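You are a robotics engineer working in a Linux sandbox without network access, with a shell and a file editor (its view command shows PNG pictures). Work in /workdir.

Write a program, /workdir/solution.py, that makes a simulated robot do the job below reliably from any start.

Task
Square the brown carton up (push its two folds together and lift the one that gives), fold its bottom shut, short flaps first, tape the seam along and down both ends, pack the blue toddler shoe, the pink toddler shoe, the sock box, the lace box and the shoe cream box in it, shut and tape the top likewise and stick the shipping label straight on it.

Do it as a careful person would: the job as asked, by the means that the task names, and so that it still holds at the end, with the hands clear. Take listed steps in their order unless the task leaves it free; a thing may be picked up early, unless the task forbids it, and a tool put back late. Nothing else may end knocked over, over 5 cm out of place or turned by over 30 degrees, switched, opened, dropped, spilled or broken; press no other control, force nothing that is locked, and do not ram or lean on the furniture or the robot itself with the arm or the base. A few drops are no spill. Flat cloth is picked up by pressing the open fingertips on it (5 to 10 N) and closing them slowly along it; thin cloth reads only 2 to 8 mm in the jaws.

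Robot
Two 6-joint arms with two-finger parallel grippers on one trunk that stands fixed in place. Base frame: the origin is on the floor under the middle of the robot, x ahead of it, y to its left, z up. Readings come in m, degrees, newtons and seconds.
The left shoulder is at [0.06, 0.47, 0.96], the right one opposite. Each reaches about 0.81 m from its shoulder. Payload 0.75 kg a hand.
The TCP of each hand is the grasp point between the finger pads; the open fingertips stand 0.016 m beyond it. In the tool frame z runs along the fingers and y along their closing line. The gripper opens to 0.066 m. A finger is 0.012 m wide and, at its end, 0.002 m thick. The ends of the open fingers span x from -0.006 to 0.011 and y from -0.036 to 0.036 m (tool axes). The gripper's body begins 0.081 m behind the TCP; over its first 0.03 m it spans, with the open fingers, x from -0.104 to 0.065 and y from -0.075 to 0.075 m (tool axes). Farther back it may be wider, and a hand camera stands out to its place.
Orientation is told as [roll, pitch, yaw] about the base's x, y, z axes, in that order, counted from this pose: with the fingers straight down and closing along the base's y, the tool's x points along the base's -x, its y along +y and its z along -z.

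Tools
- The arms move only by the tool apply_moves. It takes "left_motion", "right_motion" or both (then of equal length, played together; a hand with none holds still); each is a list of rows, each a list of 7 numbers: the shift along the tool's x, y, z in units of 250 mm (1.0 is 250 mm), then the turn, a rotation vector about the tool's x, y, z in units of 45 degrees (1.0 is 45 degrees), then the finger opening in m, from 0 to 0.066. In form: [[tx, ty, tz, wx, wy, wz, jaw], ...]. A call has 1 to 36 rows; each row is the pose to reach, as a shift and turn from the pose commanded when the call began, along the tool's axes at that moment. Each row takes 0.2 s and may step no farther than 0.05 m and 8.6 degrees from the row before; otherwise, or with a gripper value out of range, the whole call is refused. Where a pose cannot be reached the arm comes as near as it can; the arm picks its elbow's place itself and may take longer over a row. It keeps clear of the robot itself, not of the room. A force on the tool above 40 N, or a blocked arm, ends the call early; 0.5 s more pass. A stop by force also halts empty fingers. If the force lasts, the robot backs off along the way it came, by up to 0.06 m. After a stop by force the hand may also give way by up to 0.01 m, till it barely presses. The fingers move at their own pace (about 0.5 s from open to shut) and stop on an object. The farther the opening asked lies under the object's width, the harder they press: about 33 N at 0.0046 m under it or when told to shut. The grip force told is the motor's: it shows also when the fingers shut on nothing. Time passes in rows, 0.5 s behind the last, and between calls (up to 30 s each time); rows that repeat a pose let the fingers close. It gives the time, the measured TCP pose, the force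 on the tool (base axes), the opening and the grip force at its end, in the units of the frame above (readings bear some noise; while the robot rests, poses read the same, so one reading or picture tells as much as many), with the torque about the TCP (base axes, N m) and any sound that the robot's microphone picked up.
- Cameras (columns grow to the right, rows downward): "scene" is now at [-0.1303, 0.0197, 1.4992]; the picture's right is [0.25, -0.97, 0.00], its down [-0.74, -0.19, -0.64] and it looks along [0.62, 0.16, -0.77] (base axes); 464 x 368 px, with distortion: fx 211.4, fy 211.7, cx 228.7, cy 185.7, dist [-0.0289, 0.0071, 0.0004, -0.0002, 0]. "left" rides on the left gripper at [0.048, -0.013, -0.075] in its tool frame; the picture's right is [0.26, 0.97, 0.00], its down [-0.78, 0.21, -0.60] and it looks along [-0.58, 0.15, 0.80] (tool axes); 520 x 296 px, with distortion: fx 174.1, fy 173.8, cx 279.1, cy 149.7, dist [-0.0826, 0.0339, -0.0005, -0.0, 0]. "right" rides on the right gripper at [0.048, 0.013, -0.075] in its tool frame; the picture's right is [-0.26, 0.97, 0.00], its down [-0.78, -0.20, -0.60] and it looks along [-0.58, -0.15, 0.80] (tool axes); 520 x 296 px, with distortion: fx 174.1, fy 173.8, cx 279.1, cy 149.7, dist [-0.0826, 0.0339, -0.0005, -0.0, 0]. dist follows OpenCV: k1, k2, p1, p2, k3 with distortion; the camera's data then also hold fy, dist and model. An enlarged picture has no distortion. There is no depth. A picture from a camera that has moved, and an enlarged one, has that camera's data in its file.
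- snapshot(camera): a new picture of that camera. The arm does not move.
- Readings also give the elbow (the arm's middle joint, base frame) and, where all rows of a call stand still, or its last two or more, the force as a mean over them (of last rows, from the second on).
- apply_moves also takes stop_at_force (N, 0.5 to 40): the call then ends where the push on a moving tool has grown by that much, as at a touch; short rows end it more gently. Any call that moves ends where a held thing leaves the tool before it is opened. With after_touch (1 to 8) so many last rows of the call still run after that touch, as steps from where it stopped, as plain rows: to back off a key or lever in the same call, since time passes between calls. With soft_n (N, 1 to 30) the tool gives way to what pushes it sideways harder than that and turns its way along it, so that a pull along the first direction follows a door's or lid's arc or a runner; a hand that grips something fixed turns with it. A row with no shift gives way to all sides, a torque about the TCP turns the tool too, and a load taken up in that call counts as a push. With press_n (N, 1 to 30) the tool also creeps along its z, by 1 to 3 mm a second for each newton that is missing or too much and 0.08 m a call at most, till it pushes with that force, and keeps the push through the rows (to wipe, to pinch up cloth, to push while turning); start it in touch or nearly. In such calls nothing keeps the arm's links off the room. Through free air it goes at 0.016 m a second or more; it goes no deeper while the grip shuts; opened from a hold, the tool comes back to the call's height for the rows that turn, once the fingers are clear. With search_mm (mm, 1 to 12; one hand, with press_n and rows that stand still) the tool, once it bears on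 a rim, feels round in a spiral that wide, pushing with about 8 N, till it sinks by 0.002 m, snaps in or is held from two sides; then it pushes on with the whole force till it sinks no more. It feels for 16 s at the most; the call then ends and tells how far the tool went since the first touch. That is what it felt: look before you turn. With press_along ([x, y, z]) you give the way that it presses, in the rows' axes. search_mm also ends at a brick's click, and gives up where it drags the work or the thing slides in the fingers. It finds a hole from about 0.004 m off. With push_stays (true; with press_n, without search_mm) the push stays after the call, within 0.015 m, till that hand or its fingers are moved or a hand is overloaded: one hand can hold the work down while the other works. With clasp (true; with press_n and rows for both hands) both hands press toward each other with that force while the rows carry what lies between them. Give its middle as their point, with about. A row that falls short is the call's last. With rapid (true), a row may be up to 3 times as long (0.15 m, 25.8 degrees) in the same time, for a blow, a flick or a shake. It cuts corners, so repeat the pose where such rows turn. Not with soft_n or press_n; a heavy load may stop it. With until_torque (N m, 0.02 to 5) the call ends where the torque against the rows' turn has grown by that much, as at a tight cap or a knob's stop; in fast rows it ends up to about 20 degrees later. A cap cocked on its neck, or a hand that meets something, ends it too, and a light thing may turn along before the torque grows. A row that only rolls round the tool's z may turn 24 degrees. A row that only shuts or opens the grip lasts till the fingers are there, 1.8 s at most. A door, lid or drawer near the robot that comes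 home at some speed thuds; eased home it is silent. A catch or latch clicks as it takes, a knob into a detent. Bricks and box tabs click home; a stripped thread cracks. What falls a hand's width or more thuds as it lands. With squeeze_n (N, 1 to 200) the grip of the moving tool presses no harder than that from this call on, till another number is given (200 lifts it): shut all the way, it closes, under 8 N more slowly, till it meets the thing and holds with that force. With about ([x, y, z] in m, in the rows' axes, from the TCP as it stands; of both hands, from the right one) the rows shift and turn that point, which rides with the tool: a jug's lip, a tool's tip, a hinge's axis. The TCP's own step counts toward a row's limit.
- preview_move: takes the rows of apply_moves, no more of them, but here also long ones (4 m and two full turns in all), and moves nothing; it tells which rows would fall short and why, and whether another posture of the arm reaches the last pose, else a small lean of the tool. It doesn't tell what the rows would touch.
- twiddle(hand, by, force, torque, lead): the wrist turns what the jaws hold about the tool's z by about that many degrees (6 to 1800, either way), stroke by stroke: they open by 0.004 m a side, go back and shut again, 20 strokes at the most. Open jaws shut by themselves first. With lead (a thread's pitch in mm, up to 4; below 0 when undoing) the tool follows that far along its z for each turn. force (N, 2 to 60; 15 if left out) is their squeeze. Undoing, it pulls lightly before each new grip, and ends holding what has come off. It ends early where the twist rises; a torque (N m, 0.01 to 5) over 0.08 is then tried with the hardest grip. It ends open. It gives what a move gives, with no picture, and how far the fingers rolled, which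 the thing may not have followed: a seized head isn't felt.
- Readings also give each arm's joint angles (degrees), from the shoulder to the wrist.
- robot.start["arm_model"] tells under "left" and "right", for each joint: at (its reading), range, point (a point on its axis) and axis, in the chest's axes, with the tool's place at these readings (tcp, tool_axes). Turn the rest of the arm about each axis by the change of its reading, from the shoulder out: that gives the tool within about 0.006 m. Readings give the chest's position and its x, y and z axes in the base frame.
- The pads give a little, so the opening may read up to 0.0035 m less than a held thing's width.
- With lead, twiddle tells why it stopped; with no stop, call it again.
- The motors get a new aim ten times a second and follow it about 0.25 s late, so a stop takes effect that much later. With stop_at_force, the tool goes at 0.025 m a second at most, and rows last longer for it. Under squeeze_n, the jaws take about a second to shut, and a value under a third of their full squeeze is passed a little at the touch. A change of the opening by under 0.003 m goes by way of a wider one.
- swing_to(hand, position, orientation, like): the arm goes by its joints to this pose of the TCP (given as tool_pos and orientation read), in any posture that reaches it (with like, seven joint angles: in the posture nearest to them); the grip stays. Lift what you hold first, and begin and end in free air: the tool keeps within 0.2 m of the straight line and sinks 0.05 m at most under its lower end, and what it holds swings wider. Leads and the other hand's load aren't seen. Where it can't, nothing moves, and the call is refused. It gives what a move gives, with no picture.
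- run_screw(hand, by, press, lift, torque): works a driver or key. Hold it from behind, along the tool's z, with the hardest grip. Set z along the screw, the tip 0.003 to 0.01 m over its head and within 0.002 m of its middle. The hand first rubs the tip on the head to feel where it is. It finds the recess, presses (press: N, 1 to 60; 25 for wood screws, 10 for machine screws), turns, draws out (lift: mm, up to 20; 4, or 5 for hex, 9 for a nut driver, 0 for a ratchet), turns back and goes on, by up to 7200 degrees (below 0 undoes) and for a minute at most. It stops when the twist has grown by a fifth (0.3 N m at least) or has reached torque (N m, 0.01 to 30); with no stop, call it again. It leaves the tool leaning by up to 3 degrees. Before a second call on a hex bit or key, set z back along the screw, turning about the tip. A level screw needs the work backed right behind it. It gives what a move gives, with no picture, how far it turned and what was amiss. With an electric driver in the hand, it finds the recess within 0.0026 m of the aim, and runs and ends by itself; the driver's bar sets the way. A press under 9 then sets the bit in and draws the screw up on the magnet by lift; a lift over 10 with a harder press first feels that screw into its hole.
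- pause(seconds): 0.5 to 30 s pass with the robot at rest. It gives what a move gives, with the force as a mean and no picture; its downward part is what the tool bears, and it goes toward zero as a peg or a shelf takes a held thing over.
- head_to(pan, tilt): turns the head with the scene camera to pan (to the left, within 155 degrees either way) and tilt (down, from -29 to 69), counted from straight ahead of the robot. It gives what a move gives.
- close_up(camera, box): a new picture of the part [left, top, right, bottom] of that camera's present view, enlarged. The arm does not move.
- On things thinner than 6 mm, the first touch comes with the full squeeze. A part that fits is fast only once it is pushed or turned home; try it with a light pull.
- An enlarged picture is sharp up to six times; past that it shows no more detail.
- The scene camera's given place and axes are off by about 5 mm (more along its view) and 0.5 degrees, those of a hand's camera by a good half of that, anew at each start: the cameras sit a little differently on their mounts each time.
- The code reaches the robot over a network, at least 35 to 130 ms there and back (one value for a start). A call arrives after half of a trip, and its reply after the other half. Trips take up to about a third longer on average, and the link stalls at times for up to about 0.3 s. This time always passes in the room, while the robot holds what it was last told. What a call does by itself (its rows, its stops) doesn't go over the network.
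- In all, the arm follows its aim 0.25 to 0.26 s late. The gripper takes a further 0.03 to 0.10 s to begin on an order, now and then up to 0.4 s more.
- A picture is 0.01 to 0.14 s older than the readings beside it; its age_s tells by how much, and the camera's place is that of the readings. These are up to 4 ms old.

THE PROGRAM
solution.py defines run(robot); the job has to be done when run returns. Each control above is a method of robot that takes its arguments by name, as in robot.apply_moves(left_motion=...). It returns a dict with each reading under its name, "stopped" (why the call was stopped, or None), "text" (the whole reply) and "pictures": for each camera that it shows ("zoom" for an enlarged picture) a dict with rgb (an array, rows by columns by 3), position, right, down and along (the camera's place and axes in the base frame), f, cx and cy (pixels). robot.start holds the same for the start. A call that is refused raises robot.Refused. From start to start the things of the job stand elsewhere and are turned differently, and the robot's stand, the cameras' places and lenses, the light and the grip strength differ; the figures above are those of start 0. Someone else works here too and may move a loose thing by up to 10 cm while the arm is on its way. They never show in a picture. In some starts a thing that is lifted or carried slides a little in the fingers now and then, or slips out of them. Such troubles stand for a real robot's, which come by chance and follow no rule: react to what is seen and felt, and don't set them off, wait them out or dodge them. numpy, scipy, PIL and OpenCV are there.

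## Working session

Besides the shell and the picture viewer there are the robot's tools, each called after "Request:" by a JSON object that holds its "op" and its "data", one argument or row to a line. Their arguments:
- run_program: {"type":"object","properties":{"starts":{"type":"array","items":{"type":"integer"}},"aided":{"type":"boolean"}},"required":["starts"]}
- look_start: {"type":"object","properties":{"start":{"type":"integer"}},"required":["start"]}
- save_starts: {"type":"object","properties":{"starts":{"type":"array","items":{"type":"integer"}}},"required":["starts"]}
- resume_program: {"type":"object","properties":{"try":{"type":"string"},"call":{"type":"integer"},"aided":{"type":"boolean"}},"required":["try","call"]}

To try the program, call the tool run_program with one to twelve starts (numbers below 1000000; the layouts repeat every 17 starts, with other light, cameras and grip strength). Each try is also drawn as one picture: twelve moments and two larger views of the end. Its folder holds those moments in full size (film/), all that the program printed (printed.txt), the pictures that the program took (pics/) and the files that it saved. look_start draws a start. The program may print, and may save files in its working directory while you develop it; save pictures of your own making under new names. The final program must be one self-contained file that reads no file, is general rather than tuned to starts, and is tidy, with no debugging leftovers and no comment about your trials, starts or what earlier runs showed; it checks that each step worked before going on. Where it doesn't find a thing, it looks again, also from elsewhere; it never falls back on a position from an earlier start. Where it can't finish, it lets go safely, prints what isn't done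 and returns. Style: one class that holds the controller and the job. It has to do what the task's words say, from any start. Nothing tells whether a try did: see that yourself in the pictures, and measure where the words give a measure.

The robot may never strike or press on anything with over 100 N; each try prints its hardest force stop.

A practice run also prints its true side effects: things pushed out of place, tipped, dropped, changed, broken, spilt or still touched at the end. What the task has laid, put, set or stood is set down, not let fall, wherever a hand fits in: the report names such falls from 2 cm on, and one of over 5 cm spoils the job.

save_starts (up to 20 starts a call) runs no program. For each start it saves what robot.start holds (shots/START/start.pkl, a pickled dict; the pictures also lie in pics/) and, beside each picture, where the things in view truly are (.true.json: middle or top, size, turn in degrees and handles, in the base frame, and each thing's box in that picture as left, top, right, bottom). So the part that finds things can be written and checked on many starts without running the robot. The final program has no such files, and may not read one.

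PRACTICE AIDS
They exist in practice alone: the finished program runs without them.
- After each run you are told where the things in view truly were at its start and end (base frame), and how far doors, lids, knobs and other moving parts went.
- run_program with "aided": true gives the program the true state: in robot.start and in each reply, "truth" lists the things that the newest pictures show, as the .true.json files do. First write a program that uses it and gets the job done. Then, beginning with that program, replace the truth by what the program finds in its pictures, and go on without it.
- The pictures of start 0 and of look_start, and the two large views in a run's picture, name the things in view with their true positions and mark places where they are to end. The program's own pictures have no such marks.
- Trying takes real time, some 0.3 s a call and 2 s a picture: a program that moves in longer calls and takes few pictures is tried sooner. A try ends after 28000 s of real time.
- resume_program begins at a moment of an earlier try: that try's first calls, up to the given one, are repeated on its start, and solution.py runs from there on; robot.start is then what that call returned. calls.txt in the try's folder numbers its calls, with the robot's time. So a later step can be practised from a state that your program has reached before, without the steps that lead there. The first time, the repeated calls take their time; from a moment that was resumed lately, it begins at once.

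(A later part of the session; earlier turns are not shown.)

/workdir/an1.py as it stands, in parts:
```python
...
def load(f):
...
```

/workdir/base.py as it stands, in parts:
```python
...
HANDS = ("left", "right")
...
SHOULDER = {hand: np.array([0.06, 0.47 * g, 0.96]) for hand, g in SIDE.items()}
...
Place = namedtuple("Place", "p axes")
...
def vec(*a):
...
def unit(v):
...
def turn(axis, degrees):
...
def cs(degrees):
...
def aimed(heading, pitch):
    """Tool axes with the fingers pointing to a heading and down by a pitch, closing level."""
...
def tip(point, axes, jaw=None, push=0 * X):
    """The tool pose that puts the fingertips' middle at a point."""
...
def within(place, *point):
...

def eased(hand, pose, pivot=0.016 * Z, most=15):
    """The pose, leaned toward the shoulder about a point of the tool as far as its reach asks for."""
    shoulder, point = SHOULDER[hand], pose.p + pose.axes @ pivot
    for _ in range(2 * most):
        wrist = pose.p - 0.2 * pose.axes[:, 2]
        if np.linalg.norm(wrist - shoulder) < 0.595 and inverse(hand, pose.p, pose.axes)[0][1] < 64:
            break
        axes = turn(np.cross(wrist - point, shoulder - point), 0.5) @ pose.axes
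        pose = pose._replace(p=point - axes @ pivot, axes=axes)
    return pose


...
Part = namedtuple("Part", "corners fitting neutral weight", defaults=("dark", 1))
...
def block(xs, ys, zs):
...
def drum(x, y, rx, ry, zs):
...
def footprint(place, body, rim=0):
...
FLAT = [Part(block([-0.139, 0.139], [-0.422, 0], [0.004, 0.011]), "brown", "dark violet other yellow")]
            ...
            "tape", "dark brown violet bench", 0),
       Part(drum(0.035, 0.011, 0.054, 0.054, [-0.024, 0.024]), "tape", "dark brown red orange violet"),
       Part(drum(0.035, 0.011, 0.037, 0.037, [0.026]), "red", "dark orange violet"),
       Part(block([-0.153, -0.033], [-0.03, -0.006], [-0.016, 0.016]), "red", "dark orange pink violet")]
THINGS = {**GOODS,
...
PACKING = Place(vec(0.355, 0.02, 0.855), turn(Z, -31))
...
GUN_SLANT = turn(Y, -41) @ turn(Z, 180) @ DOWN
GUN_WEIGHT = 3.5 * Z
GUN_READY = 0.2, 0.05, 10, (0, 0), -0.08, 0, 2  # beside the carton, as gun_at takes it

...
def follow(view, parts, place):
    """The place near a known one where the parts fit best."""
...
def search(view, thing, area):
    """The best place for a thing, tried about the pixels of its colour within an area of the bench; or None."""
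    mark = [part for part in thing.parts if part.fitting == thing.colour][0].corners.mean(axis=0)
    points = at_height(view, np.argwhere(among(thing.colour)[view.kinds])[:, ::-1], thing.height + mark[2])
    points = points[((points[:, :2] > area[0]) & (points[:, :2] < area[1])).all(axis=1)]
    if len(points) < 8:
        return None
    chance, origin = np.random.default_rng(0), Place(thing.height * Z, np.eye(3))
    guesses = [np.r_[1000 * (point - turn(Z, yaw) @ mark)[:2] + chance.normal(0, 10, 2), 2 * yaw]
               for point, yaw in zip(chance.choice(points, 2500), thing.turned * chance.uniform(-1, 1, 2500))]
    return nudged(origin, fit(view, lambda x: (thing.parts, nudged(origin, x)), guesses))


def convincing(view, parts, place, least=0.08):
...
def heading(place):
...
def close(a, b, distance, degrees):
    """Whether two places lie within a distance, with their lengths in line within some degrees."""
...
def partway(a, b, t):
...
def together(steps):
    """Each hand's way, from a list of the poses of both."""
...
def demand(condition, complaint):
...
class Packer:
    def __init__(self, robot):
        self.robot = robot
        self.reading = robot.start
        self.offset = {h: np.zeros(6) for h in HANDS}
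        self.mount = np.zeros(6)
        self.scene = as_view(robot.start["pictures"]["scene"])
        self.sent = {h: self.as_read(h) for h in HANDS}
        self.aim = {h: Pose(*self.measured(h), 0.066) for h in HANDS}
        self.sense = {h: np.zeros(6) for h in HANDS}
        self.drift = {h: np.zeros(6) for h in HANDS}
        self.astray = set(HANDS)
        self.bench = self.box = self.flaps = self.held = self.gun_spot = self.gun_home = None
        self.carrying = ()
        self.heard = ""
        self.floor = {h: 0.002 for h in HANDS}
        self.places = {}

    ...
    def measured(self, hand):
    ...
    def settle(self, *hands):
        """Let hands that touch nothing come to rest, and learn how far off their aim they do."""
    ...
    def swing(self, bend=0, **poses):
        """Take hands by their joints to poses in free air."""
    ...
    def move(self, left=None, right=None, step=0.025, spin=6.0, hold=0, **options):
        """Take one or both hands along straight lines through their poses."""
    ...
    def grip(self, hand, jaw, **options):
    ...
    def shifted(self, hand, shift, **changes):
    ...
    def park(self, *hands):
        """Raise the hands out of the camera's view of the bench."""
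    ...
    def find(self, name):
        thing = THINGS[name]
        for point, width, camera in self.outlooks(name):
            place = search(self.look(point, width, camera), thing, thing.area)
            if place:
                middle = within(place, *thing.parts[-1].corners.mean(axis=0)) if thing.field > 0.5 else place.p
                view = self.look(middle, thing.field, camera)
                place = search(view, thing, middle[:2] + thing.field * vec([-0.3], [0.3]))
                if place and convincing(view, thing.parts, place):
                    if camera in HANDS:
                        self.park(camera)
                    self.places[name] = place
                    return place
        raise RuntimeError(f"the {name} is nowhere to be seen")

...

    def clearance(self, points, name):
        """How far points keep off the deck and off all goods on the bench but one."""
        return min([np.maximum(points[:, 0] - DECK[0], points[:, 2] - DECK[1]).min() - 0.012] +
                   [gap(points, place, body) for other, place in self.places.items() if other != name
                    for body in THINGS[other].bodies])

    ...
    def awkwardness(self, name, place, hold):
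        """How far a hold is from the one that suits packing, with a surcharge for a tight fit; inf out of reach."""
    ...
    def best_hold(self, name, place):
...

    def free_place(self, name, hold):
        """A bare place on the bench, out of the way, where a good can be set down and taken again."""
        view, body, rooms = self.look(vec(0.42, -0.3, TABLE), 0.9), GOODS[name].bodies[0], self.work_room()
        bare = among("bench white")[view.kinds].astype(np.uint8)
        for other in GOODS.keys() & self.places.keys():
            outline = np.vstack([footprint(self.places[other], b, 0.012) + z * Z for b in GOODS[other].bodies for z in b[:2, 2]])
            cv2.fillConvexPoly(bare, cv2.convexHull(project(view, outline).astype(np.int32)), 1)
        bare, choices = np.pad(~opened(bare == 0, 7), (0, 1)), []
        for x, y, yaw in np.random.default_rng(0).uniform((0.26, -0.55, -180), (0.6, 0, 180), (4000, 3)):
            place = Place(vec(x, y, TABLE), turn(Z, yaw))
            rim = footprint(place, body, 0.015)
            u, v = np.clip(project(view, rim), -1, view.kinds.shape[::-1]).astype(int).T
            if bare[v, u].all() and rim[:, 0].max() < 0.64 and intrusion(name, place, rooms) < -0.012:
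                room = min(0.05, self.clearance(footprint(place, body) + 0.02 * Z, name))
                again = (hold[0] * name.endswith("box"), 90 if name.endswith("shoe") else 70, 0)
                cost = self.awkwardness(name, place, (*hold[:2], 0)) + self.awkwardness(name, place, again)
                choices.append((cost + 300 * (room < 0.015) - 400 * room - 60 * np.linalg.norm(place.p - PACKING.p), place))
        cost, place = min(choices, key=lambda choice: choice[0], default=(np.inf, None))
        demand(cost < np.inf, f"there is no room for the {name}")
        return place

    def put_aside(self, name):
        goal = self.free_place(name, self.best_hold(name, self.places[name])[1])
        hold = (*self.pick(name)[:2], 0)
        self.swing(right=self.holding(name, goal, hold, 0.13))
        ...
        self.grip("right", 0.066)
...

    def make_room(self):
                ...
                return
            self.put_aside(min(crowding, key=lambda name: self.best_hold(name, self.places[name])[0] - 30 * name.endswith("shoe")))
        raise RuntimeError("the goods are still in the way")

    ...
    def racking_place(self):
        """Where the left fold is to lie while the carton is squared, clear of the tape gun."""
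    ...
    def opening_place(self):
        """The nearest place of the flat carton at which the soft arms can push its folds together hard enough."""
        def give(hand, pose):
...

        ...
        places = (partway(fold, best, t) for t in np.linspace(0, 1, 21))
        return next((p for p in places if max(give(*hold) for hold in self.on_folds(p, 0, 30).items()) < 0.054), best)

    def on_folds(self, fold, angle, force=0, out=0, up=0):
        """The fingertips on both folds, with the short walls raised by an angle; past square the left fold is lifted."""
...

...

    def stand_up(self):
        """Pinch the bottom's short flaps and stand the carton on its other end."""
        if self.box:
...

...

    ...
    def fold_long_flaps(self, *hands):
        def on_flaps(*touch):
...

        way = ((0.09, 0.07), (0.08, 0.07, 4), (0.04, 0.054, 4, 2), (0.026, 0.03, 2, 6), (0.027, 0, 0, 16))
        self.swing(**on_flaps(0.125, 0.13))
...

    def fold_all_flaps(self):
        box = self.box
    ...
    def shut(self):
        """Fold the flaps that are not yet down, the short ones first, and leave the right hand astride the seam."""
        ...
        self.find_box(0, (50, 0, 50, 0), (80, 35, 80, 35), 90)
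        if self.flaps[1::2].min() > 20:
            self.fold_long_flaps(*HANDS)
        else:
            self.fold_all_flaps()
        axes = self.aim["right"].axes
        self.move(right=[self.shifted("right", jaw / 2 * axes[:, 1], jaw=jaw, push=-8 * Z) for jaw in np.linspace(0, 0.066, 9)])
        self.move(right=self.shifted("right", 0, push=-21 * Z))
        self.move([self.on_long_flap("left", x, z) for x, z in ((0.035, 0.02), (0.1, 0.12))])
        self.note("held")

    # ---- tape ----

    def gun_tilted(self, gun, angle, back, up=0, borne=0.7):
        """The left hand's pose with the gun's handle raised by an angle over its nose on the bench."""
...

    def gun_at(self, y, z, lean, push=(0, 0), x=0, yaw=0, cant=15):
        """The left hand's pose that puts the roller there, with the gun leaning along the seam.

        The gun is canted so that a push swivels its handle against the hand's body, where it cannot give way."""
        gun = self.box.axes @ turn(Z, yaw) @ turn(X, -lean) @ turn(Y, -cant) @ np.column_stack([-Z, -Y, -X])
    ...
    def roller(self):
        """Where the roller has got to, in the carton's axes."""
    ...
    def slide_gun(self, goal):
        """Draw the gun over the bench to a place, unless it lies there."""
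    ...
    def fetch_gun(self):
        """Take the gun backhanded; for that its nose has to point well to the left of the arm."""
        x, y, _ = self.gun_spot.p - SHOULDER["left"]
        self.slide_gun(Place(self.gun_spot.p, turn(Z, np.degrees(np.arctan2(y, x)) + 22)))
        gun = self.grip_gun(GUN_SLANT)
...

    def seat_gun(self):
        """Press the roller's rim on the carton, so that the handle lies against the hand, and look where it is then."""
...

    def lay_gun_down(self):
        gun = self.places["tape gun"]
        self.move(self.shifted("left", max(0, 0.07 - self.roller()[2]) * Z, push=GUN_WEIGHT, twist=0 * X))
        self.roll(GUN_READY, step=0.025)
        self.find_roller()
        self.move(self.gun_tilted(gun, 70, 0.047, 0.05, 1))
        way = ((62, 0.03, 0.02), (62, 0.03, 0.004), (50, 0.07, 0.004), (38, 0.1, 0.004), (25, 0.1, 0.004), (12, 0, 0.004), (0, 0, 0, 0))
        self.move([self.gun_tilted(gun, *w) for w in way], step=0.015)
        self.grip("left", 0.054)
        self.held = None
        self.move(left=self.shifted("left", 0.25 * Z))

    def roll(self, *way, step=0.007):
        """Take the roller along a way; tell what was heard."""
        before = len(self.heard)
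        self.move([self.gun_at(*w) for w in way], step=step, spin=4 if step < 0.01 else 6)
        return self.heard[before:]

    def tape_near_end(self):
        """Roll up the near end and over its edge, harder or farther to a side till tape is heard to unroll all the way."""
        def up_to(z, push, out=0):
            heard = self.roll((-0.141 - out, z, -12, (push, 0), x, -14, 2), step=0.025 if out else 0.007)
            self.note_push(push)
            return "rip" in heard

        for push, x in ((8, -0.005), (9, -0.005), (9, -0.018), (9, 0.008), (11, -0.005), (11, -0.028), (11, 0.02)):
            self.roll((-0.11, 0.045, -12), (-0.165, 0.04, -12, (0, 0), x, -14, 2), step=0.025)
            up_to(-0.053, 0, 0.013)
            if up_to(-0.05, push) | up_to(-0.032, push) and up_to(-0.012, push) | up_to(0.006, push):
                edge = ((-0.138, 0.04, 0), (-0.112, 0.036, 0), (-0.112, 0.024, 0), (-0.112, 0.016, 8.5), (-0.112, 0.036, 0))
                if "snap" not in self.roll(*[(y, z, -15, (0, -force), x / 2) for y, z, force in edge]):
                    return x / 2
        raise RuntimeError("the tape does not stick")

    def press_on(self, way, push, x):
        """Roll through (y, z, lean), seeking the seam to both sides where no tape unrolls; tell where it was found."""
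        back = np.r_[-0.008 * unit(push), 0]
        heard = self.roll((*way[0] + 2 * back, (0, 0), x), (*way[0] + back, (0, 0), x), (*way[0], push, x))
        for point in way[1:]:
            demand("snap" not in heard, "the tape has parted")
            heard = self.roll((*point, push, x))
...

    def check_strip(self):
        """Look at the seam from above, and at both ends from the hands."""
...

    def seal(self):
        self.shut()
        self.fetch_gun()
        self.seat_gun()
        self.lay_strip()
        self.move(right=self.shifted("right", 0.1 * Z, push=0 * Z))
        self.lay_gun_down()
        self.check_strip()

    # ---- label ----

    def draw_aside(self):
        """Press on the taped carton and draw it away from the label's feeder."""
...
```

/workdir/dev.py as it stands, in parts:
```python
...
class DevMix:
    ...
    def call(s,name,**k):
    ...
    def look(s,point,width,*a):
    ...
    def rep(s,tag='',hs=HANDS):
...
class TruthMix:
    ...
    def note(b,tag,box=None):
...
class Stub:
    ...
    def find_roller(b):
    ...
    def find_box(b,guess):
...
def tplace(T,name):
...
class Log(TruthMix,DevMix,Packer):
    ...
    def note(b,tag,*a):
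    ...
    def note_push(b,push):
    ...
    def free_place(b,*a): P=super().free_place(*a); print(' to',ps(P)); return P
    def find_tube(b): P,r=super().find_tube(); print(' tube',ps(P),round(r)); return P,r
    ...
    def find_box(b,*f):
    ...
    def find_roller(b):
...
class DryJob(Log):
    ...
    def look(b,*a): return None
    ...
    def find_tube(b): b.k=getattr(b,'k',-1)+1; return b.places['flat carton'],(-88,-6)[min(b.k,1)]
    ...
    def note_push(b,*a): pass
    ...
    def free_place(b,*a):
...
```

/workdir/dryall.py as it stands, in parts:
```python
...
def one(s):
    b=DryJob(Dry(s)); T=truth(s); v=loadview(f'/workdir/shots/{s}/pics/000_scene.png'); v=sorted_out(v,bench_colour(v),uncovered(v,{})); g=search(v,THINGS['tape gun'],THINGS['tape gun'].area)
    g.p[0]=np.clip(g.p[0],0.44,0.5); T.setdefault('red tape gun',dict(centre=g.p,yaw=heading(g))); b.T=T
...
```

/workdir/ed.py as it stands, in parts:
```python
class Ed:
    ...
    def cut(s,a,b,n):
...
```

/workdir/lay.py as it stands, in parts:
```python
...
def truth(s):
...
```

View /workdir/pics/a.png

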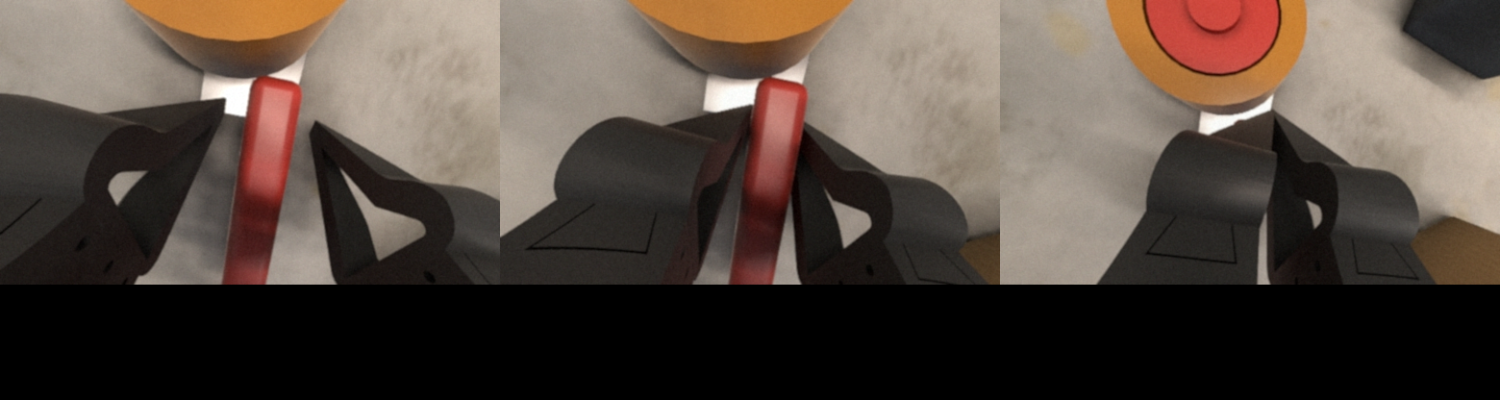

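```bash
cd /workdir && export OMP_NUM_THREADS=1; cat ed.py; python - <<'E'
from ed import Ed
with Ed() as e:
    e.rep('def eased(hand, pose, pivot=0.016 * Z, most=15):','def eased(hand, pose, pivot=0.016 * Z):')
    e.rep('    for _ in range(2 * most):','    for _ in range(60):')
    # gun model
    e.rep('''[-0.024, 0.024]), "tape", "dark brown red orange violet"),
       Part(drum(0.035, 0.011, 0.037, 0.037, [0.026]), "red", "dark orange violet"),
       Part(block([-0.153, -0.033], [-0.03, -0.006], [-0.016, 0.016]), "red", "dark orange pink violet")]''',
'''[-0.024, 0.024]), "tape yellow", "dark brown red orange violet other white"),
       Part(drum(0.035, 0.011, 0.037, 0.037, [0.026]), "red pink", "dark orange violet other"),
       Part(block([-0.153, -0.033], [-0.03, -0.006], [-0.016, 0.016]), "red pink", "dark orange violet")]''')
    e.rep('if part.fitting == thing.colour]','if thing.colour in part.fitting]')
    e.rep('''                if place and convincing(view, thing.parts, place):''','''                if place and convincing(view, thing.parts, place, 0.08 if name.endswith("box") else 0.28):''')
    # squaring
    e.cut('    def on_folds(self','    def stand_up(self)','''    def on_folds(self, fold, angle, force=0, out=0, up=0, down=0):
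        """The fingertips on both folds, with the short walls raised by an angle; past square the left fold is lifted.

        The hands are pitched so that a fingertip that rests on the bench meets the very middle of its fold."""
        (c, s), tilt, pitch = cs(angle), turn(X, max(0, angle - 93) / 2), min(74, 128 - angle)
        left = tilt @ (0, 0.262 + out, self.floor["left"] + 0.011 * cs(pitch)[0])
        right = tilt @ (0, -0.163 * c - out, self.floor["right"] + 0.0065 + 0.162 * s)
        edge = vec(np.clip(0.31 - within(fold, 0, -0.42, 0)[0], 0, 0.035), -0.258, up)
        return {"left": tip(within(fold, *edge + left), fold.axes @ tilt @ aimed(-90, pitch), 0.044,
                            force * fold.axes @ (0, -0.9, -0.15) - down * Z),
                "right": tip(within(fold, *edge + right), fold.axes @ aimed(90, min(60, 40 + angle / 3)), 0.044,
                             force * fold.axes @ unit(left - right + 0.02 * max(0, 1 - angle / 30) * Z) - down * Z)}

    def move_folds(self, *way, step=0.006, hold=0):
        self.move(**together([self.on_folds(*w) for w in way]), step=step, hold=hold)

    def take_folds(self):
        """Feel for the bench on both sides of the flat carton, and slide the fingertips along it up to the folds."""
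        last, self.floor = self.places["flat carton"], dict.fromkeys(HANDS, 0)
        self.move_folds((last, 0, 0, 0.014, 0.03), step=0.025)
        self.settle(*HANDS)
        fold = self.places["flat carton"] = follow(self.look(within(last, 0, -0.21, 0), 0.7), FLAT, last)
        demand(close(fold, last, 0.03, 10), "the carton has been moved")
        self.move_folds((fold, 0, 0, 0.014, 0.025), (fold, 0, 0, 0.014, -0.003, 4), hold=2)
        self.floor = {h: self.measured(h)[0][2] - pose.p[2] for h, pose in self.on_folds(fold, 0).items()}
        self.note(f"floor {np.round(list(self.floor.values()), 4)} seen {np.round(fold.p - last.p, 3)}")
        self.move_folds((fold, 0, 0, 0.014, 0, 3), (fold, 0, 3, 0, 0, 3), (fold, 0, 13, 0, 0, 3))
        self.note("taken")
        return fold

    def open_folds(self):
        """Push the folds of the flat carton together and lift the right one until the short walls are half up."""
        lay, goal = self.take_folds(), self.opening_place()
        self.move_folds(*[(partway(lay, goal, t), 0, 9, 0, 0.002) for t in np.linspace(0, 1, 5)], (goal, 0, 0, 0.014, 0.002), step=0.01)
        self.places["flat carton"] = goal
        fold = self.take_folds()
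        self.move_folds((fold, 0, 22, 0, 0, 2), (fold, 2, 28), (fold, 9, 30))
        self.note("pushed")
        self.move_folds(*[(fold, *w) for w in ((17, 29), (25, 24), (33, 17), (42, 9))])
        self.note("opened")
        slack = (self.measured("left")[0] - self.aim["left"].p - self.measured("right")[0] + self.aim["right"].p) @ fold.axes[:, 1]
        if slack > 0.012:
            self.move_folds((fold, 20, 9), (fold, 0, 7, 0, 0.003))
        demand(abs(slack) <= 0.012, "the folds do not give")

    def square_up(self):
        """Open the carton and go well past square, since the board springs back."""
        self.park(*HANDS)
        goal, angle = self.racking_place(), 0
        with suppress(RuntimeError):
            angle = 90 + self.find_tube()[1]
        if angle < 12:
            self.make_room()
            self.swing(**self.on_folds(self.places["flat carton"], 0, 0, 0.014, 0.12))
            self.open_folds()
            angle = 42
        else:
            fold = self.places["flat carton"]
            self.swing(**self.on_folds(fold, angle, 0, 0.014, 0.12))
            self.move_folds((fold, angle, 0, 0.014), (fold, angle), (fold, angle, 9), (fold, max(angle, 42), 9))
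            angle = max(angle, 42)
        self.move_folds(*[(partway(self.places["flat carton"], goal, t), angle, 7, 0, 0.001) for t in (0.25, 0.5, 0.75, 1)], step=0.012)
        self.places["flat carton"] = goal
        self.note("moved")
        self.move_folds(*[(goal, a, 6) for a in (*np.linspace(angle, 93, 4), 102, 111, 120, 130)], (goal, 137, 7), step=0.012)
        self.note("racked")
        self.call("pause", seconds=15)
        self.move_folds((goal, 125, 2), (goal, 110, 1), (goal, 93), step=0.012)
        self.move_folds((goal, 85, 0, 0.004), (goal, 85, 0, 0.04, 0.03), (goal, 80, 0, 0.07, 0.2), step=0.015)
        self.note("squared")
        demand(self.find_tube()[1] > -13, "the carton is not square")

''')
    e.rep('self.floor = {h: 0.002 for h in HANDS}','self.floor = dict.fromkeys(HANDS, 0)\n        self.strip_laid = False')
    e.rep('''        return next((p for p in places if max(give(*hold) for hold in self.on_folds(p, 0, 30).items()) < 0.054), best)''',
'''        return next((p for p in places if max(give(*hold) for hold in self.on_folds(p, 0, 30).items()) < 0.054
                     and abs(heading(p)) < 6), best)''')
    # long flaps
    e.cut('        way = ((0.09, 0.07), (0.08, 0.07, 4)','    def fold_all_flaps','''        def behind():
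            return max(np.linalg.norm(self.measured(h)[0] - self.aim[h].p) for h in hands)

        force = 7 if self.flaps[1] < 20 and hands == ("right",) else 3
        self.swing(**on_flaps(0.125, 0.13))
        self.move(**on_flaps(0.125, 0.072))
        self.move(**together([on_flaps(*w) for w in ((0.09, 0.072), (0.08, 0.07, force), (0.045, 0.06, force, 2))]), step=0.008)
        self.note("level")
        if behind() > 0.015 and force > 3:
            self.move(**on_flaps(0.04, 0.06, 12, 2), step=0.008, hold=2)
        self.move(**together([on_flaps(*w) for w in ((0.03, 0.046, force - 2, 4), (0.025, 0.028, 2, 7), (0.027, 0, 0, 16))]), step=0.008)
        self.note("long")
        demand(behind() < 0.025, "a long flap does not go down")

''')
    e.rep('''        if self.flaps[1::2].min() > 20:
            self.fold_long_flaps(*HANDS)
        else:
            self.fold_all_flaps()
        axes = self.aim["right"].axes
        self.move(right=[self.shifted("right", jaw / 2 * axes[:, 1], jaw=jaw, push=-8 * Z) for jaw in np.linspace(0, 0.066, 9)])
        self.move(right=self.shifted("right", 0, push=-21 * Z))
''','''        if self.flaps[1::2].min() > 20:
            self.fold_long_flaps(*HANDS)
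        elif self.flaps[[0, 2, 3]].min() > 35:
            self.fold_long_flaps("left")
            self.fold_long_flaps("right")
        else:
            self.fold_all_flaps()
        level = self.aim["right"].axes
        rolled = level @ turn(Z, 14)
        self.move(right=[*[self.shifted("right", jaw / 2 * rolled[:, 1], axes=rolled, jaw=jaw, push=-9 * Z) for jaw in np.linspace(0, 0.066, 9)],
                         self.shifted("right", 0.033 * level[:, 1], push=-9 * Z, jaw=0.066),
                         self.shifted("right", 0.033 * level[:, 1], push=-21 * Z, jaw=0.066)])
''')
    # gun
    e.rep('x=0, yaw=0, cant=15):','x=0, yaw=0, cant=14):')
    e.rep('''        The gun is canted so that a push swivels its handle against the hand's body, where it cannot give way."""''','''        The gun is canted so that a push on the roller's rim runs through the fingers and does not swivel it."""''')
    e.rep('''        x, y, _ = self.gun_spot.p - SHOULDER["left"]
        self.slide_gun(Place(self.gun_spot.p, turn(Z, np.degrees(np.arctan2(y, x)) + 22)))''','''        spot = np.maximum(self.gun_spot.p, 0.42 * X)
        x, y, _ = spot - SHOULDER["left"]
        self.slide_gun(Place(spot, turn(Z, np.degrees(np.arctan2(y, x)) + 22)))''')
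    e.cut('    def seat_gun(self)','    def check_strip(self)','''    def lay_gun_down(self):
        """Set the nose on the bench and lower the handle, swivelling the gun back to how it was gripped."""
        gun = self.places["tape gun"]
        self.move(self.shifted("left", max(0, 0.07 - self.roller()[2]) * Z, push=GUN_WEIGHT, twist=0 * X))
        self.roll(GUN_ROUND[0], step=0.025)
        self.find_roller()
        self.move(self.gun_tilted(gun, 70, 0.047, 0.05, 1))
        way = [self.gun_tilted(gun, *w) for w in ((62, 0.03, 0.02), (62, 0.03, 0.004), (50, 0.07, 0.004), (38, 0.1, 0.004), (25, 0.1, 0.004))]
        self.held = Place(GUN_SLANT.T @ self.held.axes.T @ self.held.p, GUN_SLANT.T)
        self.move(way + [self.gun_tilted(gun, 12, 0, 0.004), self.gun_tilted(gun, 0, 0, 0, 0)], step=0.015)
        self.grip("left", 0.054)
        self.held = None
        self.move(left=self.shifted("left", 0.25 * Z))

    def roll(self, *way, step=0.007):
        """Take the roller along a way; tell what was heard."""
        before = len(self.heard)
        self.move([self.gun_at(*w) for w in way], step=step, spin=4 if step < 0.01 else 6)
        return self.heard[before:]

    def tape_near_end(self):
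        """Roll up the near end and over its edge, harder or farther to a side till tape is heard to unroll all the way."""
        def up_to(z, push, out=0):
            heard = self.roll((-0.141 - out, z, -9, (push, 0), x, -7, 3), step=0.025 if out else 0.007)
            self.note_push(push)
            return "rip" in heard

        for push, x in ((7.5, -0.006), (9, -0.006), (9, 0.006), (9, -0.018), (11, -0.006)):
            self.roll(GUN_ROUND[0], (0.165, 0.035, 28), step=0.025)
            self.find_roller()
            self.roll(*GUN_ROUND, step=0.025)
            up_to(0.04, 0, 0.024)
            up_to(-0.051, 0, 0.013)
            if up_to(-0.048, push) | up_to(-0.03, push) and up_to(-0.011, push) | up_to(0.007, push):
                edge = ((-0.138, 0.04, 0), (-0.112, 0.036, 0), (-0.112, 0.024, 0), (-0.112, 0.016, 8.5), (-0.112, 0.036, 0))
                if "snap" not in self.roll(*[(y, z, -15, (0, -force), x + 0.002) for y, z, force in edge]):
                    self.heard = ""
                    return x + 0.002
            else:
                up_to(self.roller()[2], 0, 0.015)
            up_to(0.04, 0, 0.024)
            self.roll(*GUN_ROUND[::-1], step=0.025)
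            self.find_box(90)
        raise RuntimeError("the tape does not stick")

    def press_on(self, way, push, x):
        """Roll through (y, z, lean), again a little to either side where no tape unrolls; tell where the seam was found."""
        def landing(point):
            return (*point + 2 * back, (0, 0), x), (*point + back, (0, 0), x), (*point, push, x)

        back = np.r_[-0.008 * unit(push), 0]
        self.roll(*landing(way[0]))
        for last, point in zip(way, way[1:]):
            demand("snap" not in self.heard, "the tape has parted")
            heard = self.roll((*point, push, x))
            for aside in (0.012, -0.024, 0.034):
                if "rip" not in heard:
                    self.note(f"seek {x:.3f}", self.box)
                    self.roll(landing(point)[0], landing(last)[0])
                    x += aside
                    heard = self.roll(*landing(last), (*point, 1.15 * vec(*push), x))
            demand("rip" in heard, "the tape has left the seam")
        self.note("end", self.box)
        return x

    def lay_strip(self):
        """Tape up the near end, along the seam and down the far end, and cut the tape off there."""
        self.roll(GUN_ROUND[0], step=0.025)
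        self.find_box(90)
        x = self.press_on([vec(-0.099, 0.016, -15), vec(-0.072, 0.016, -18)], (0, -8.5), self.tape_near_end())
        aside = tip(within(self.box, 0.062, 0, 0.02), self.box.axes @ aimed(140, 40), 0)
        self.move(right=[self.shifted("right", 0.02 * Z, push=0 * Z), aside, aside._replace(p=aside.p - 0.02 * Z, push=-19 * Z)])
        x = self.press_on(np.linspace((-0.074, 0.016, 0), (0.12, 0.016, 22), 6), (0, -8.5), x)
        self.roll((0.128, 0.028, 22, (0, 0), x), (0.163, 0.025, 25))
        self.find_roller()
        self.roll((0.165, 0.015, 60), (0.162, -0.005, 88), step=0.012)
        x = self.press_on([vec(0.144, -0.013, 91), vec(0.144, -0.052, 91)], (-5.5, 0), 0.005)
        self.roll((0.144, -0.05, 45, (-4.5, 0), x), (0.146, -0.047, 30, (-4.5, 0), x), step=0.012)
        self.roll((0.17, -0.045, 30), (0.18, 0.07, 25), step=0.025)
        demand("snap" in self.heard, "the tape is not cut off")

''')
    e.cut('    def seal(self)','    # ---- label','''    def seal(self):
        if not self.strip_laid:
            self.shut()
            self.fetch_gun()
            self.lay_strip()
            self.strip_laid = True
            self.move(right=self.shifted("right", 0.1 * Z, push=0 * Z))
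            self.lay_gun_down()
        self.strip_laid = False
        self.check_strip()

''')
    e.rep('GUN_READY = 0.2, 0.05, 10, (0, 0), -0.08, 0, 2  # beside the carton, as gun_at takes it',
     '# The way from beside the far end of the carton round the right hand to its near end, as gun_at takes it.\nGUN_ROUND = [(y, z, lean, (0, 0), -0.08, 0, 2) for y, z, lean in ((0.2, 0.05, 10), (0.08, 0.07, -15), (-0.11, 0.07, -15))]\nGUN_ROUND.append((-0.115, 0.045, -12))')
    # room
    e.rep('''    def clearance(self, points, name):
        """How far points keep off the deck and off all goods on the bench but one."""''','''    def clearance(self, points, name, booked=()):
        """How far points keep off the deck, off all goods on the bench but one and off places booked for them."""''')
    e.rep('for other, place in self.places.items() if other != name','for other, place in (*self.places.items(), *booked) if other != name')
    e.cut('    def free_place(self','        view, body, rooms','''    def free_place(self, name, booked):
        """A bare place on the bench, out of the way, where a good can be set down and taken again."""
        hold = self.best_hold(name, self.places[name])[1]
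''')
    e.rep('(0.6, 0, 180), (4000, 3)):','(0.62, 0, 180), (9000, 3)):')
    e.rep('''                room = min(0.05, self.clearance(footprint(place, body) + 0.02 * Z, name))
                again = (hold[0] * name.endswith("box"), 90 if name.endswith("shoe") else 70, 0)
                cost = self.awkwardness(name, place, (*hold[:2], 0)) + self.awkwardness(name, place, again)
                choices.append((cost + 300 * (room < 0.015) - 400 * room - 60 * np.linalg.norm(place.p - PACKING.p), place))
''','''                room = min(0.05, self.clearance(footprint(place, body) + 0.01 * Z, name, booked))
                if room > 0.01:
                    again = (hold[0] * name.endswith("box"), 90 if name.endswith("shoe") else 70, 0)
                    cost = self.awkwardness(name, place, (*hold[:2], 0)) + self.awkwardness(name, place, again)
                    choices.append((cost + 0.6 / room - 60 * np.linalg.norm(place.p - PACKING.p), place))
''')
    e.rep('''    def put_aside(self, name):
        goal = self.free_place(name, self.best_hold(name, self.places[name])[1])
''','''    def put_aside(self, name, waiting=()):
        """Set a good out of the way, leaving room for the larger ones that are still waiting for that."""
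        booked = []
        for other in waiting:
            booked.append((other, self.free_place(other, booked)))
        goal = self.free_place(name, booked)
''')
    e.rep('''            self.put_aside(min(crowding, key=lambda name: self.best_hold(name, self.places[name])[0] - 30 * name.endswith("shoe")))
''','''            first = min(crowding, key=lambda name: self.best_hold(name, self.places[name])[0] - 30 * name.endswith("shoe"))
            self.put_aside(first, crowding[:crowding.index(first)])
''')
with Ed('dryall.py') as e:
    e.rep("T=truth(s);","T=pickle.load(open('pics/lay.pkl','rb'))[s];")
    e.rep("b.T=T\n","b.T=T; g=tplace(T,'tape gun')\n")
E
grep -n "GUN_READY\|seat_gun" base.py dev.py; time python dryall.py
```

```text
class Ed:
    def __init__(s,f='/workdir/base.py'): s.f=f; s.s=open(f).read()
    def __enter__(s): return s
    def __exit__(s,t,*a):
        if t is None: open(s.f,'w').write(s.s)
    def rep(s,a,b,n=1):
        assert s.s.count(a)==n,(s.s.count(a),a); s.s=s.s.replace(a,b)
    def cut(s,a,b,n):
        assert s.s.count(a)==1,(s.s.count(a),a); i=s.s.index(a); j=s.s.index(b,i+1) if b else len(s.s); s.s=s.s[:i]+n+s.s[j:]
0: ERR make room on the bench there is no room for the shoe cream box ['make_room:889', 'put_aside:871', 'free_place:306', 'free_place:264', 'free_place:863']
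ERR square the carton up there is no room for the shoe cream box ['square_up:1001', 'make_room:889', 'put_aside:871', 'free_place:306', 'free_place:264', 'free_place:863']
ERR shut and tape its bottom a long flap does not go down ['seal:1361', 'shut:1177', 'fold_all_flaps:1159', 'fold_long_flaps:1140']
ERR shut and tape its top a long flap does not go down ['seal:1361', 'shut:1177', 'fold_all_flaps:1159', 'fold_long_flaps:1140']
ERR put the tape gun back 'NoneType' object has no attribute 'p' ['<lambda>:1475', 'slide_gun:1245'] moves 9
1: ERR square the carton up the folds do not give ['square_up:1003', 'open_folds:992']
ERR shut and tape its bottom a long flap does not go down ['seal:1361', 'shut:1177', 'fold_all_flaps:1159', 'fold_long_flaps:1140']
ERR shut and tape its top a long flap does not go down ['seal:1361', 'shut:1177', 'fold_all_flaps:1159', 'fold_long_flaps:1140']
ERR put the tape gun back 'NoneType' object has no attribute 'p' ['<lambda>:1475', 'slide_gun:1245'] moves 4
2: ERR square the carton up the folds do not give ['square_up:1003', 'open_folds:992']
ERR shut and tape its bottom a long flap does not go down ['seal:1361', 'shut:1177', 'fold_all_flaps:1159', 'fold_long_flaps:1140']
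ERR shut and tape its top a long flap does not go down ['seal:1361', 'shut:1177', 'fold_all_flaps:1159', 'fold_long_flaps:1140']
ERR put the tape gun back 'NoneType' object has no attribute 'p' ['<lambda>:1475', 'slide_gun:1245'] moves 2
3: ERR square the carton up the folds do not give ['square_up:1003', 'open_folds:992']
ERR shut and tape its bottom a long flap does not go down ['seal:1361', 'shut:1177', 'fold_all_flaps:1159', 'fold_long_flaps:1140']
ERR shut and tape its top a long flap does not go down ['seal:1361', 'shut:1177', 'fold_all_flaps:1159', 'fold_long_flaps:1140']
ERR put the tape gun back 'NoneType' object has no attribute 'p' ['<lambda>:1475', 'slide_gun:1245'] moves 2
4: ERR square the carton up the folds do not give ['square_up:1003', 'open_folds:992']
ERR shut and tape its bottom a long flap does not go down ['seal:1361', 'shut:1177', 'fold_all_flaps:1159', 'fold_long_flaps:1140']
ERR shut and tape its top a long flap does not go down ['seal:1361', 'shut:1177', 'fold_all_flaps:1159', 'fold_long_flaps:1140']
ERR put the tape gun back 'NoneType' object has no attribute 'p' ['<lambda>:1475', 'slide_gun:1245'] moves 2
5: ERR square the carton up the folds do not give ['square_up:1003', 'open_folds:992']
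ERR shut and tape its bottom a long flap does not go down ['seal:1361', 'shut:1177', 'fold_all_flaps:1159', 'fold_long_flaps:1140']
ERR shut and tape its top a long flap does not go down ['seal:1361', 'shut:1177', 'fold_all_flaps:1159', 'fold_long_flaps:1140']
ERR put the tape gun back 'NoneType' object has no attribute 'p' ['<lambda>:1475', 'slide_gun:1245'] moves 3
6: ERR square the carton up the folds do not give ['square_up:1003', 'open_folds:992']
ERR shut and tape its bottom a long flap does not go down ['seal:1361', 'shut:1177', 'fold_all_flaps:1159', 'fold_long_flaps:1140']
ERR shut and tape its top a long flap does not go down ['seal:1361', 'shut:1177', 'fold_all_flaps:1159', 'fold_long_flaps:1140']
ERR put the tape gun back 'NoneType' object has no attribute 'p' ['<lambda>:1475', 'slide_gun:1245'] moves 2
7: ERR square the carton up the folds do not give ['square_up:1003', 'open_folds:992']
ERR shut and tape its bottom a long flap does not go down ['seal:1361', 'shut:1177', 'fold_all_flaps:1159', 'fold_long_flaps:1140']
ERR shut and tape its top a long flap does not go down ['seal:1361', 'shut:1177', 'fold_all_flaps:1159', 'fold_long_flaps:1140']
ERR put the tape gun back 'NoneType' object has no attribute 'p' ['<lambda>:1475', 'slide_gun:1245'] moves 3
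8: ERR square the carton up the folds do not give ['square_up:1003', 'open_folds:992']
ERR shut and tape its bottom a long flap does not go down ['seal:1361', 'shut:1177', 'fold_all_flaps:1159', 'fold_long_flaps:1140']
ERR shut and tape its top a long flap does not go down ['seal:1361', 'shut:1177', 'fold_all_flaps:1159', 'fold_long_flaps:1140']
ERR put the tape gun back 'NoneType' object has no attribute 'p' ['<lambda>:1475', 'slide_gun:1245'] moves 2
9: ERR square the carton up the folds do not give ['square_up:1003', 'open_folds:992']
ERR shut and tape its bottom a long flap does not go down ['seal:1361', 'shut:1177', 'fold_all_flaps:1159', 'fold_long_flaps:1140']
ERR shut and tape its top a long flap does not go down ['seal:1361', 'shut:1177', 'fold_all_flaps:1159', 'fold_long_flaps:1140']
ERR put the tape gun back 'NoneType' object has no attribute 'p' ['<lambda>:1475', 'slide_gun:1245'] moves 1
10: ERR square the carton up the folds do not give ['square_up:1003', 'open_folds:992']
ERR shut and tape its bottom a long flap does not go down ['seal:1361', 'shut:1177', 'fold_all_flaps:1159', 'fold_long_flaps:1140']
ERR shut and tape its top a long flap does not go down ['seal:1361', 'shut:1177', 'fold_all_flaps:1159', 'fold_long_flaps:1140']
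ERR put the tape gun back 'NoneType' object has no attribute 'p' ['<lambda>:1475', 'slide_gun:1245'] moves 1
11: ERR square the carton up the folds do not give ['square_up:1003', 'open_folds:992']
ERR shut and tape its bottom a long flap does not go down ['seal:1361', 'shut:1177', 'fold_all_flaps:1159', 'fold_long_flaps:1140']
ERR shut and tape its top a long flap does not go down ['seal:1361', 'shut:1177', 'fold_all_flaps:1159', 'fold_long_flaps:1140']
ERR put the tape gun back 'NoneType' object has no attribute 'p' ['<lambda>:1475', 'slide_gun:1245'] moves 3
12: ERR make room on the bench there is no room for the blue shoe ['make_room:889', 'put_aside:871', 'free_place:306', 'free_place:264', 'free_place:863']
ERR square the carton up there is no room for the blue shoe ['square_up:1001', 'make_room:889', 'put_aside:871', 'free_place:306', 'free_place:264', 'free_place:863']
ERR shut and tape its bottom a long flap does not go down ['seal:1361', 'shut:1177', 'fold_all_flaps:1159', 'fold_long_flaps:1140']
ERR shut and tape its top a long flap does not go down ['seal:1361', 'shut:1177', 'fold_all_flaps:1159', 'fold_long_flaps:1140']
ERR put the tape gun back 'NoneType' object has no attribute 'p' ['<lambda>:1475', 'slide_gun:1245'] moves 0
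13: ERR square the carton up the folds do not give ['square_up:1003', 'open_folds:992']
ERR shut and tape its bottom a long flap does not go down ['seal:1361', 'shut:1177', 'fold_all_flaps:1159', 'fold_long_flaps:1140']
ERR shut and tape its top a long flap does not go down ['seal:1361', 'shut:1177', 'fold_all_flaps:1159', 'fold_long_flaps:1140']
ERR put the tape gun back 'NoneType' object has no attribute 'p' ['<lambda>:1475', 'slide_gun:1245'] moves 3
14: ERR square the carton up the folds do not give ['square_up:1003', 'open_folds:992']
ERR shut and tape its bottom a long flap does not go down ['seal:1361', 'shut:1177', 'fold_all_flaps:1159', 'fold_long_flaps:1140']
ERR shut and tape its top a long flap does not go down ['seal:1361', 'shut:1177', 'fold_all_flaps:1159', 'fold_long_flaps:1140']
ERR put the tape gun back 'NoneType' object has no attribute 'p' ['<lambda>:1475', 'slide_gun:1245'] moves 1
15: ERR square the carton up the folds do not give ['square_up:1003', 'open_folds:992']
ERR shut and tape its bottom a long flap does not go down ['seal:1361', 'shut:1177', 'fold_all_flaps:1159', 'fold_long_flaps:1140']
ERR shut and tape its top a long flap does not go down ['seal:1361', 'shut:1177', 'fold_all_flaps:1159', 'fold_long_flaps:1140']
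ERR put the tape gun back 'NoneType' object has no attribute 'p' ['<lambda>:1475', 'slide_gun:1245'] moves 2
16: ERR square the carton up the folds do not give ['square_up:1003', 'open_folds:992']
ERR shut and tape its bottom a long flap does not go down ['seal:1361', 'shut:1177', 'fold_all_flaps:1159', 'fold_long_flaps:1140']
ERR shut and tape its top a long flap does not go down ['seal:1361', 'shut:1177', 'fold_all_flaps:1159', 'fold_long_flaps:1140']
ERR put the tape gun back 'NoneType' object has no attribute 'p' ['<lambda>:1475', 'slide_gun:1245'] moves 2
real	1m36.788s
user	3m7.607s
sys	0m0.470s
```

```bash
cd /workdir && ls && wc -l base.py dev.py dryall.py sol_all.py && cat dryall.py && cat sol_all.py
```

```text
__pycache__
aa.py
an1.py
an2.py
an3.py
an4.py
base.py
base_ctx11.py
base_ctx9.py
base_old.py
build.py
d.sh
dev.py
dryall.py
ed.py
exp25.py
exp26.py
exp29.py
exp32.py
exp33.py
exp34.py
exp38.py
exp49.py
exp51.py
exp52.py
exp54.py
exp55.py
exp57.py
exp58.py
exp65.py
exp72.py
final.py
g1.py
g2.py
gf.py
gp.py
k1.py
k2.py
k3.py
k4.py
k5.py
k6.py
lay.py
lg
lib.py
mont.py
pics
runs
shots
sj
smoke.py
sol_all.py
sol_tape.py
solution.py
st.py
start0
t1.py
t2.py
t3.py
t4.py
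t5.py
t6.py
t7.py
v1.py
v2.py
v3.py
zc.py
zs.py
 1499 base.py
  323 dev.py
   23 dryall.py
    4 sol_all.py
 1849 total
from dev import *
from lay import truth
import io,contextlib,traceback
cv2.setNumThreads(1)
import base; base.follow=lambda v,p,P:P; base.fit=lambda v,m,g,*a:g[0]; base.convincing=lambda *a:True; base.redness=lambda *a:np.ones(3)
def one(s):
    b=DryJob(Dry(s)); T=pickle.load(open('pics/lay.pkl','rb'))[s]; v=loadview(f'/workdir/shots/{s}/pics/000_scene.png'); v=sorted_out(v,bench_colour(v),uncovered(v,{})); g=search(v,THINGS['tape gun'],THINGS['tape gun'].area)
    g.p[0]=np.clip(g.p[0],0.44,0.5); T.setdefault('red tape gun',dict(centre=g.p,yaw=heading(g))); b.T=T; g=tplace(T,'tape gun')
    v=View(None,vec(0.45,-0.2,2),np.column_stack([-Y,-X,-Z]),500,vec(232,187)); P=at_height(v,np.indices((464,374)).T,TABLE)
    b.room=v._replace(kinds=2*((P[...,1]>g.p[1]-0.96)&(P[...,0]>(0.26 if 12<=s<=15 else 0.225))))
    o=io.StringIO()
    with contextlib.redirect_stdout(o):
        for i,(w,f,*a) in enumerate(b.steps()):
            try: f(*a)
            except Exception as e: print('ERR',w,e,[f'{x.name}:{x.lineno}' for x in traceback.extract_tb(e.__traceback__)][1:-1]); b.park(*HANDS); b.box=b.box or UPENDED
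            if b.robot.ymax>g.p[1]+0.21: print('ERR wall',w,round(g.p[1]+0.235-b.robot.ymax,3))
            b.robot.ymax=0
    t=o.getvalue().replace('[0] ','')
    if not os.environ.get('V'): t='\n'.join(l for l in t.split('\n') if 'ERR' in l)+f" moves {t.count(' to ')}"
    return f'{s}: '+t
if __name__=='__main__':
    from multiprocessing import Pool
    with Pool(2) as p: print('\n'.join(p.map(one,[int(a) for a in sys.argv[1:]] or range(17))))
import sys
sys.path.insert(0,'/workdir')
from dev import *
def run(robot): job(robot,retry=True)
```

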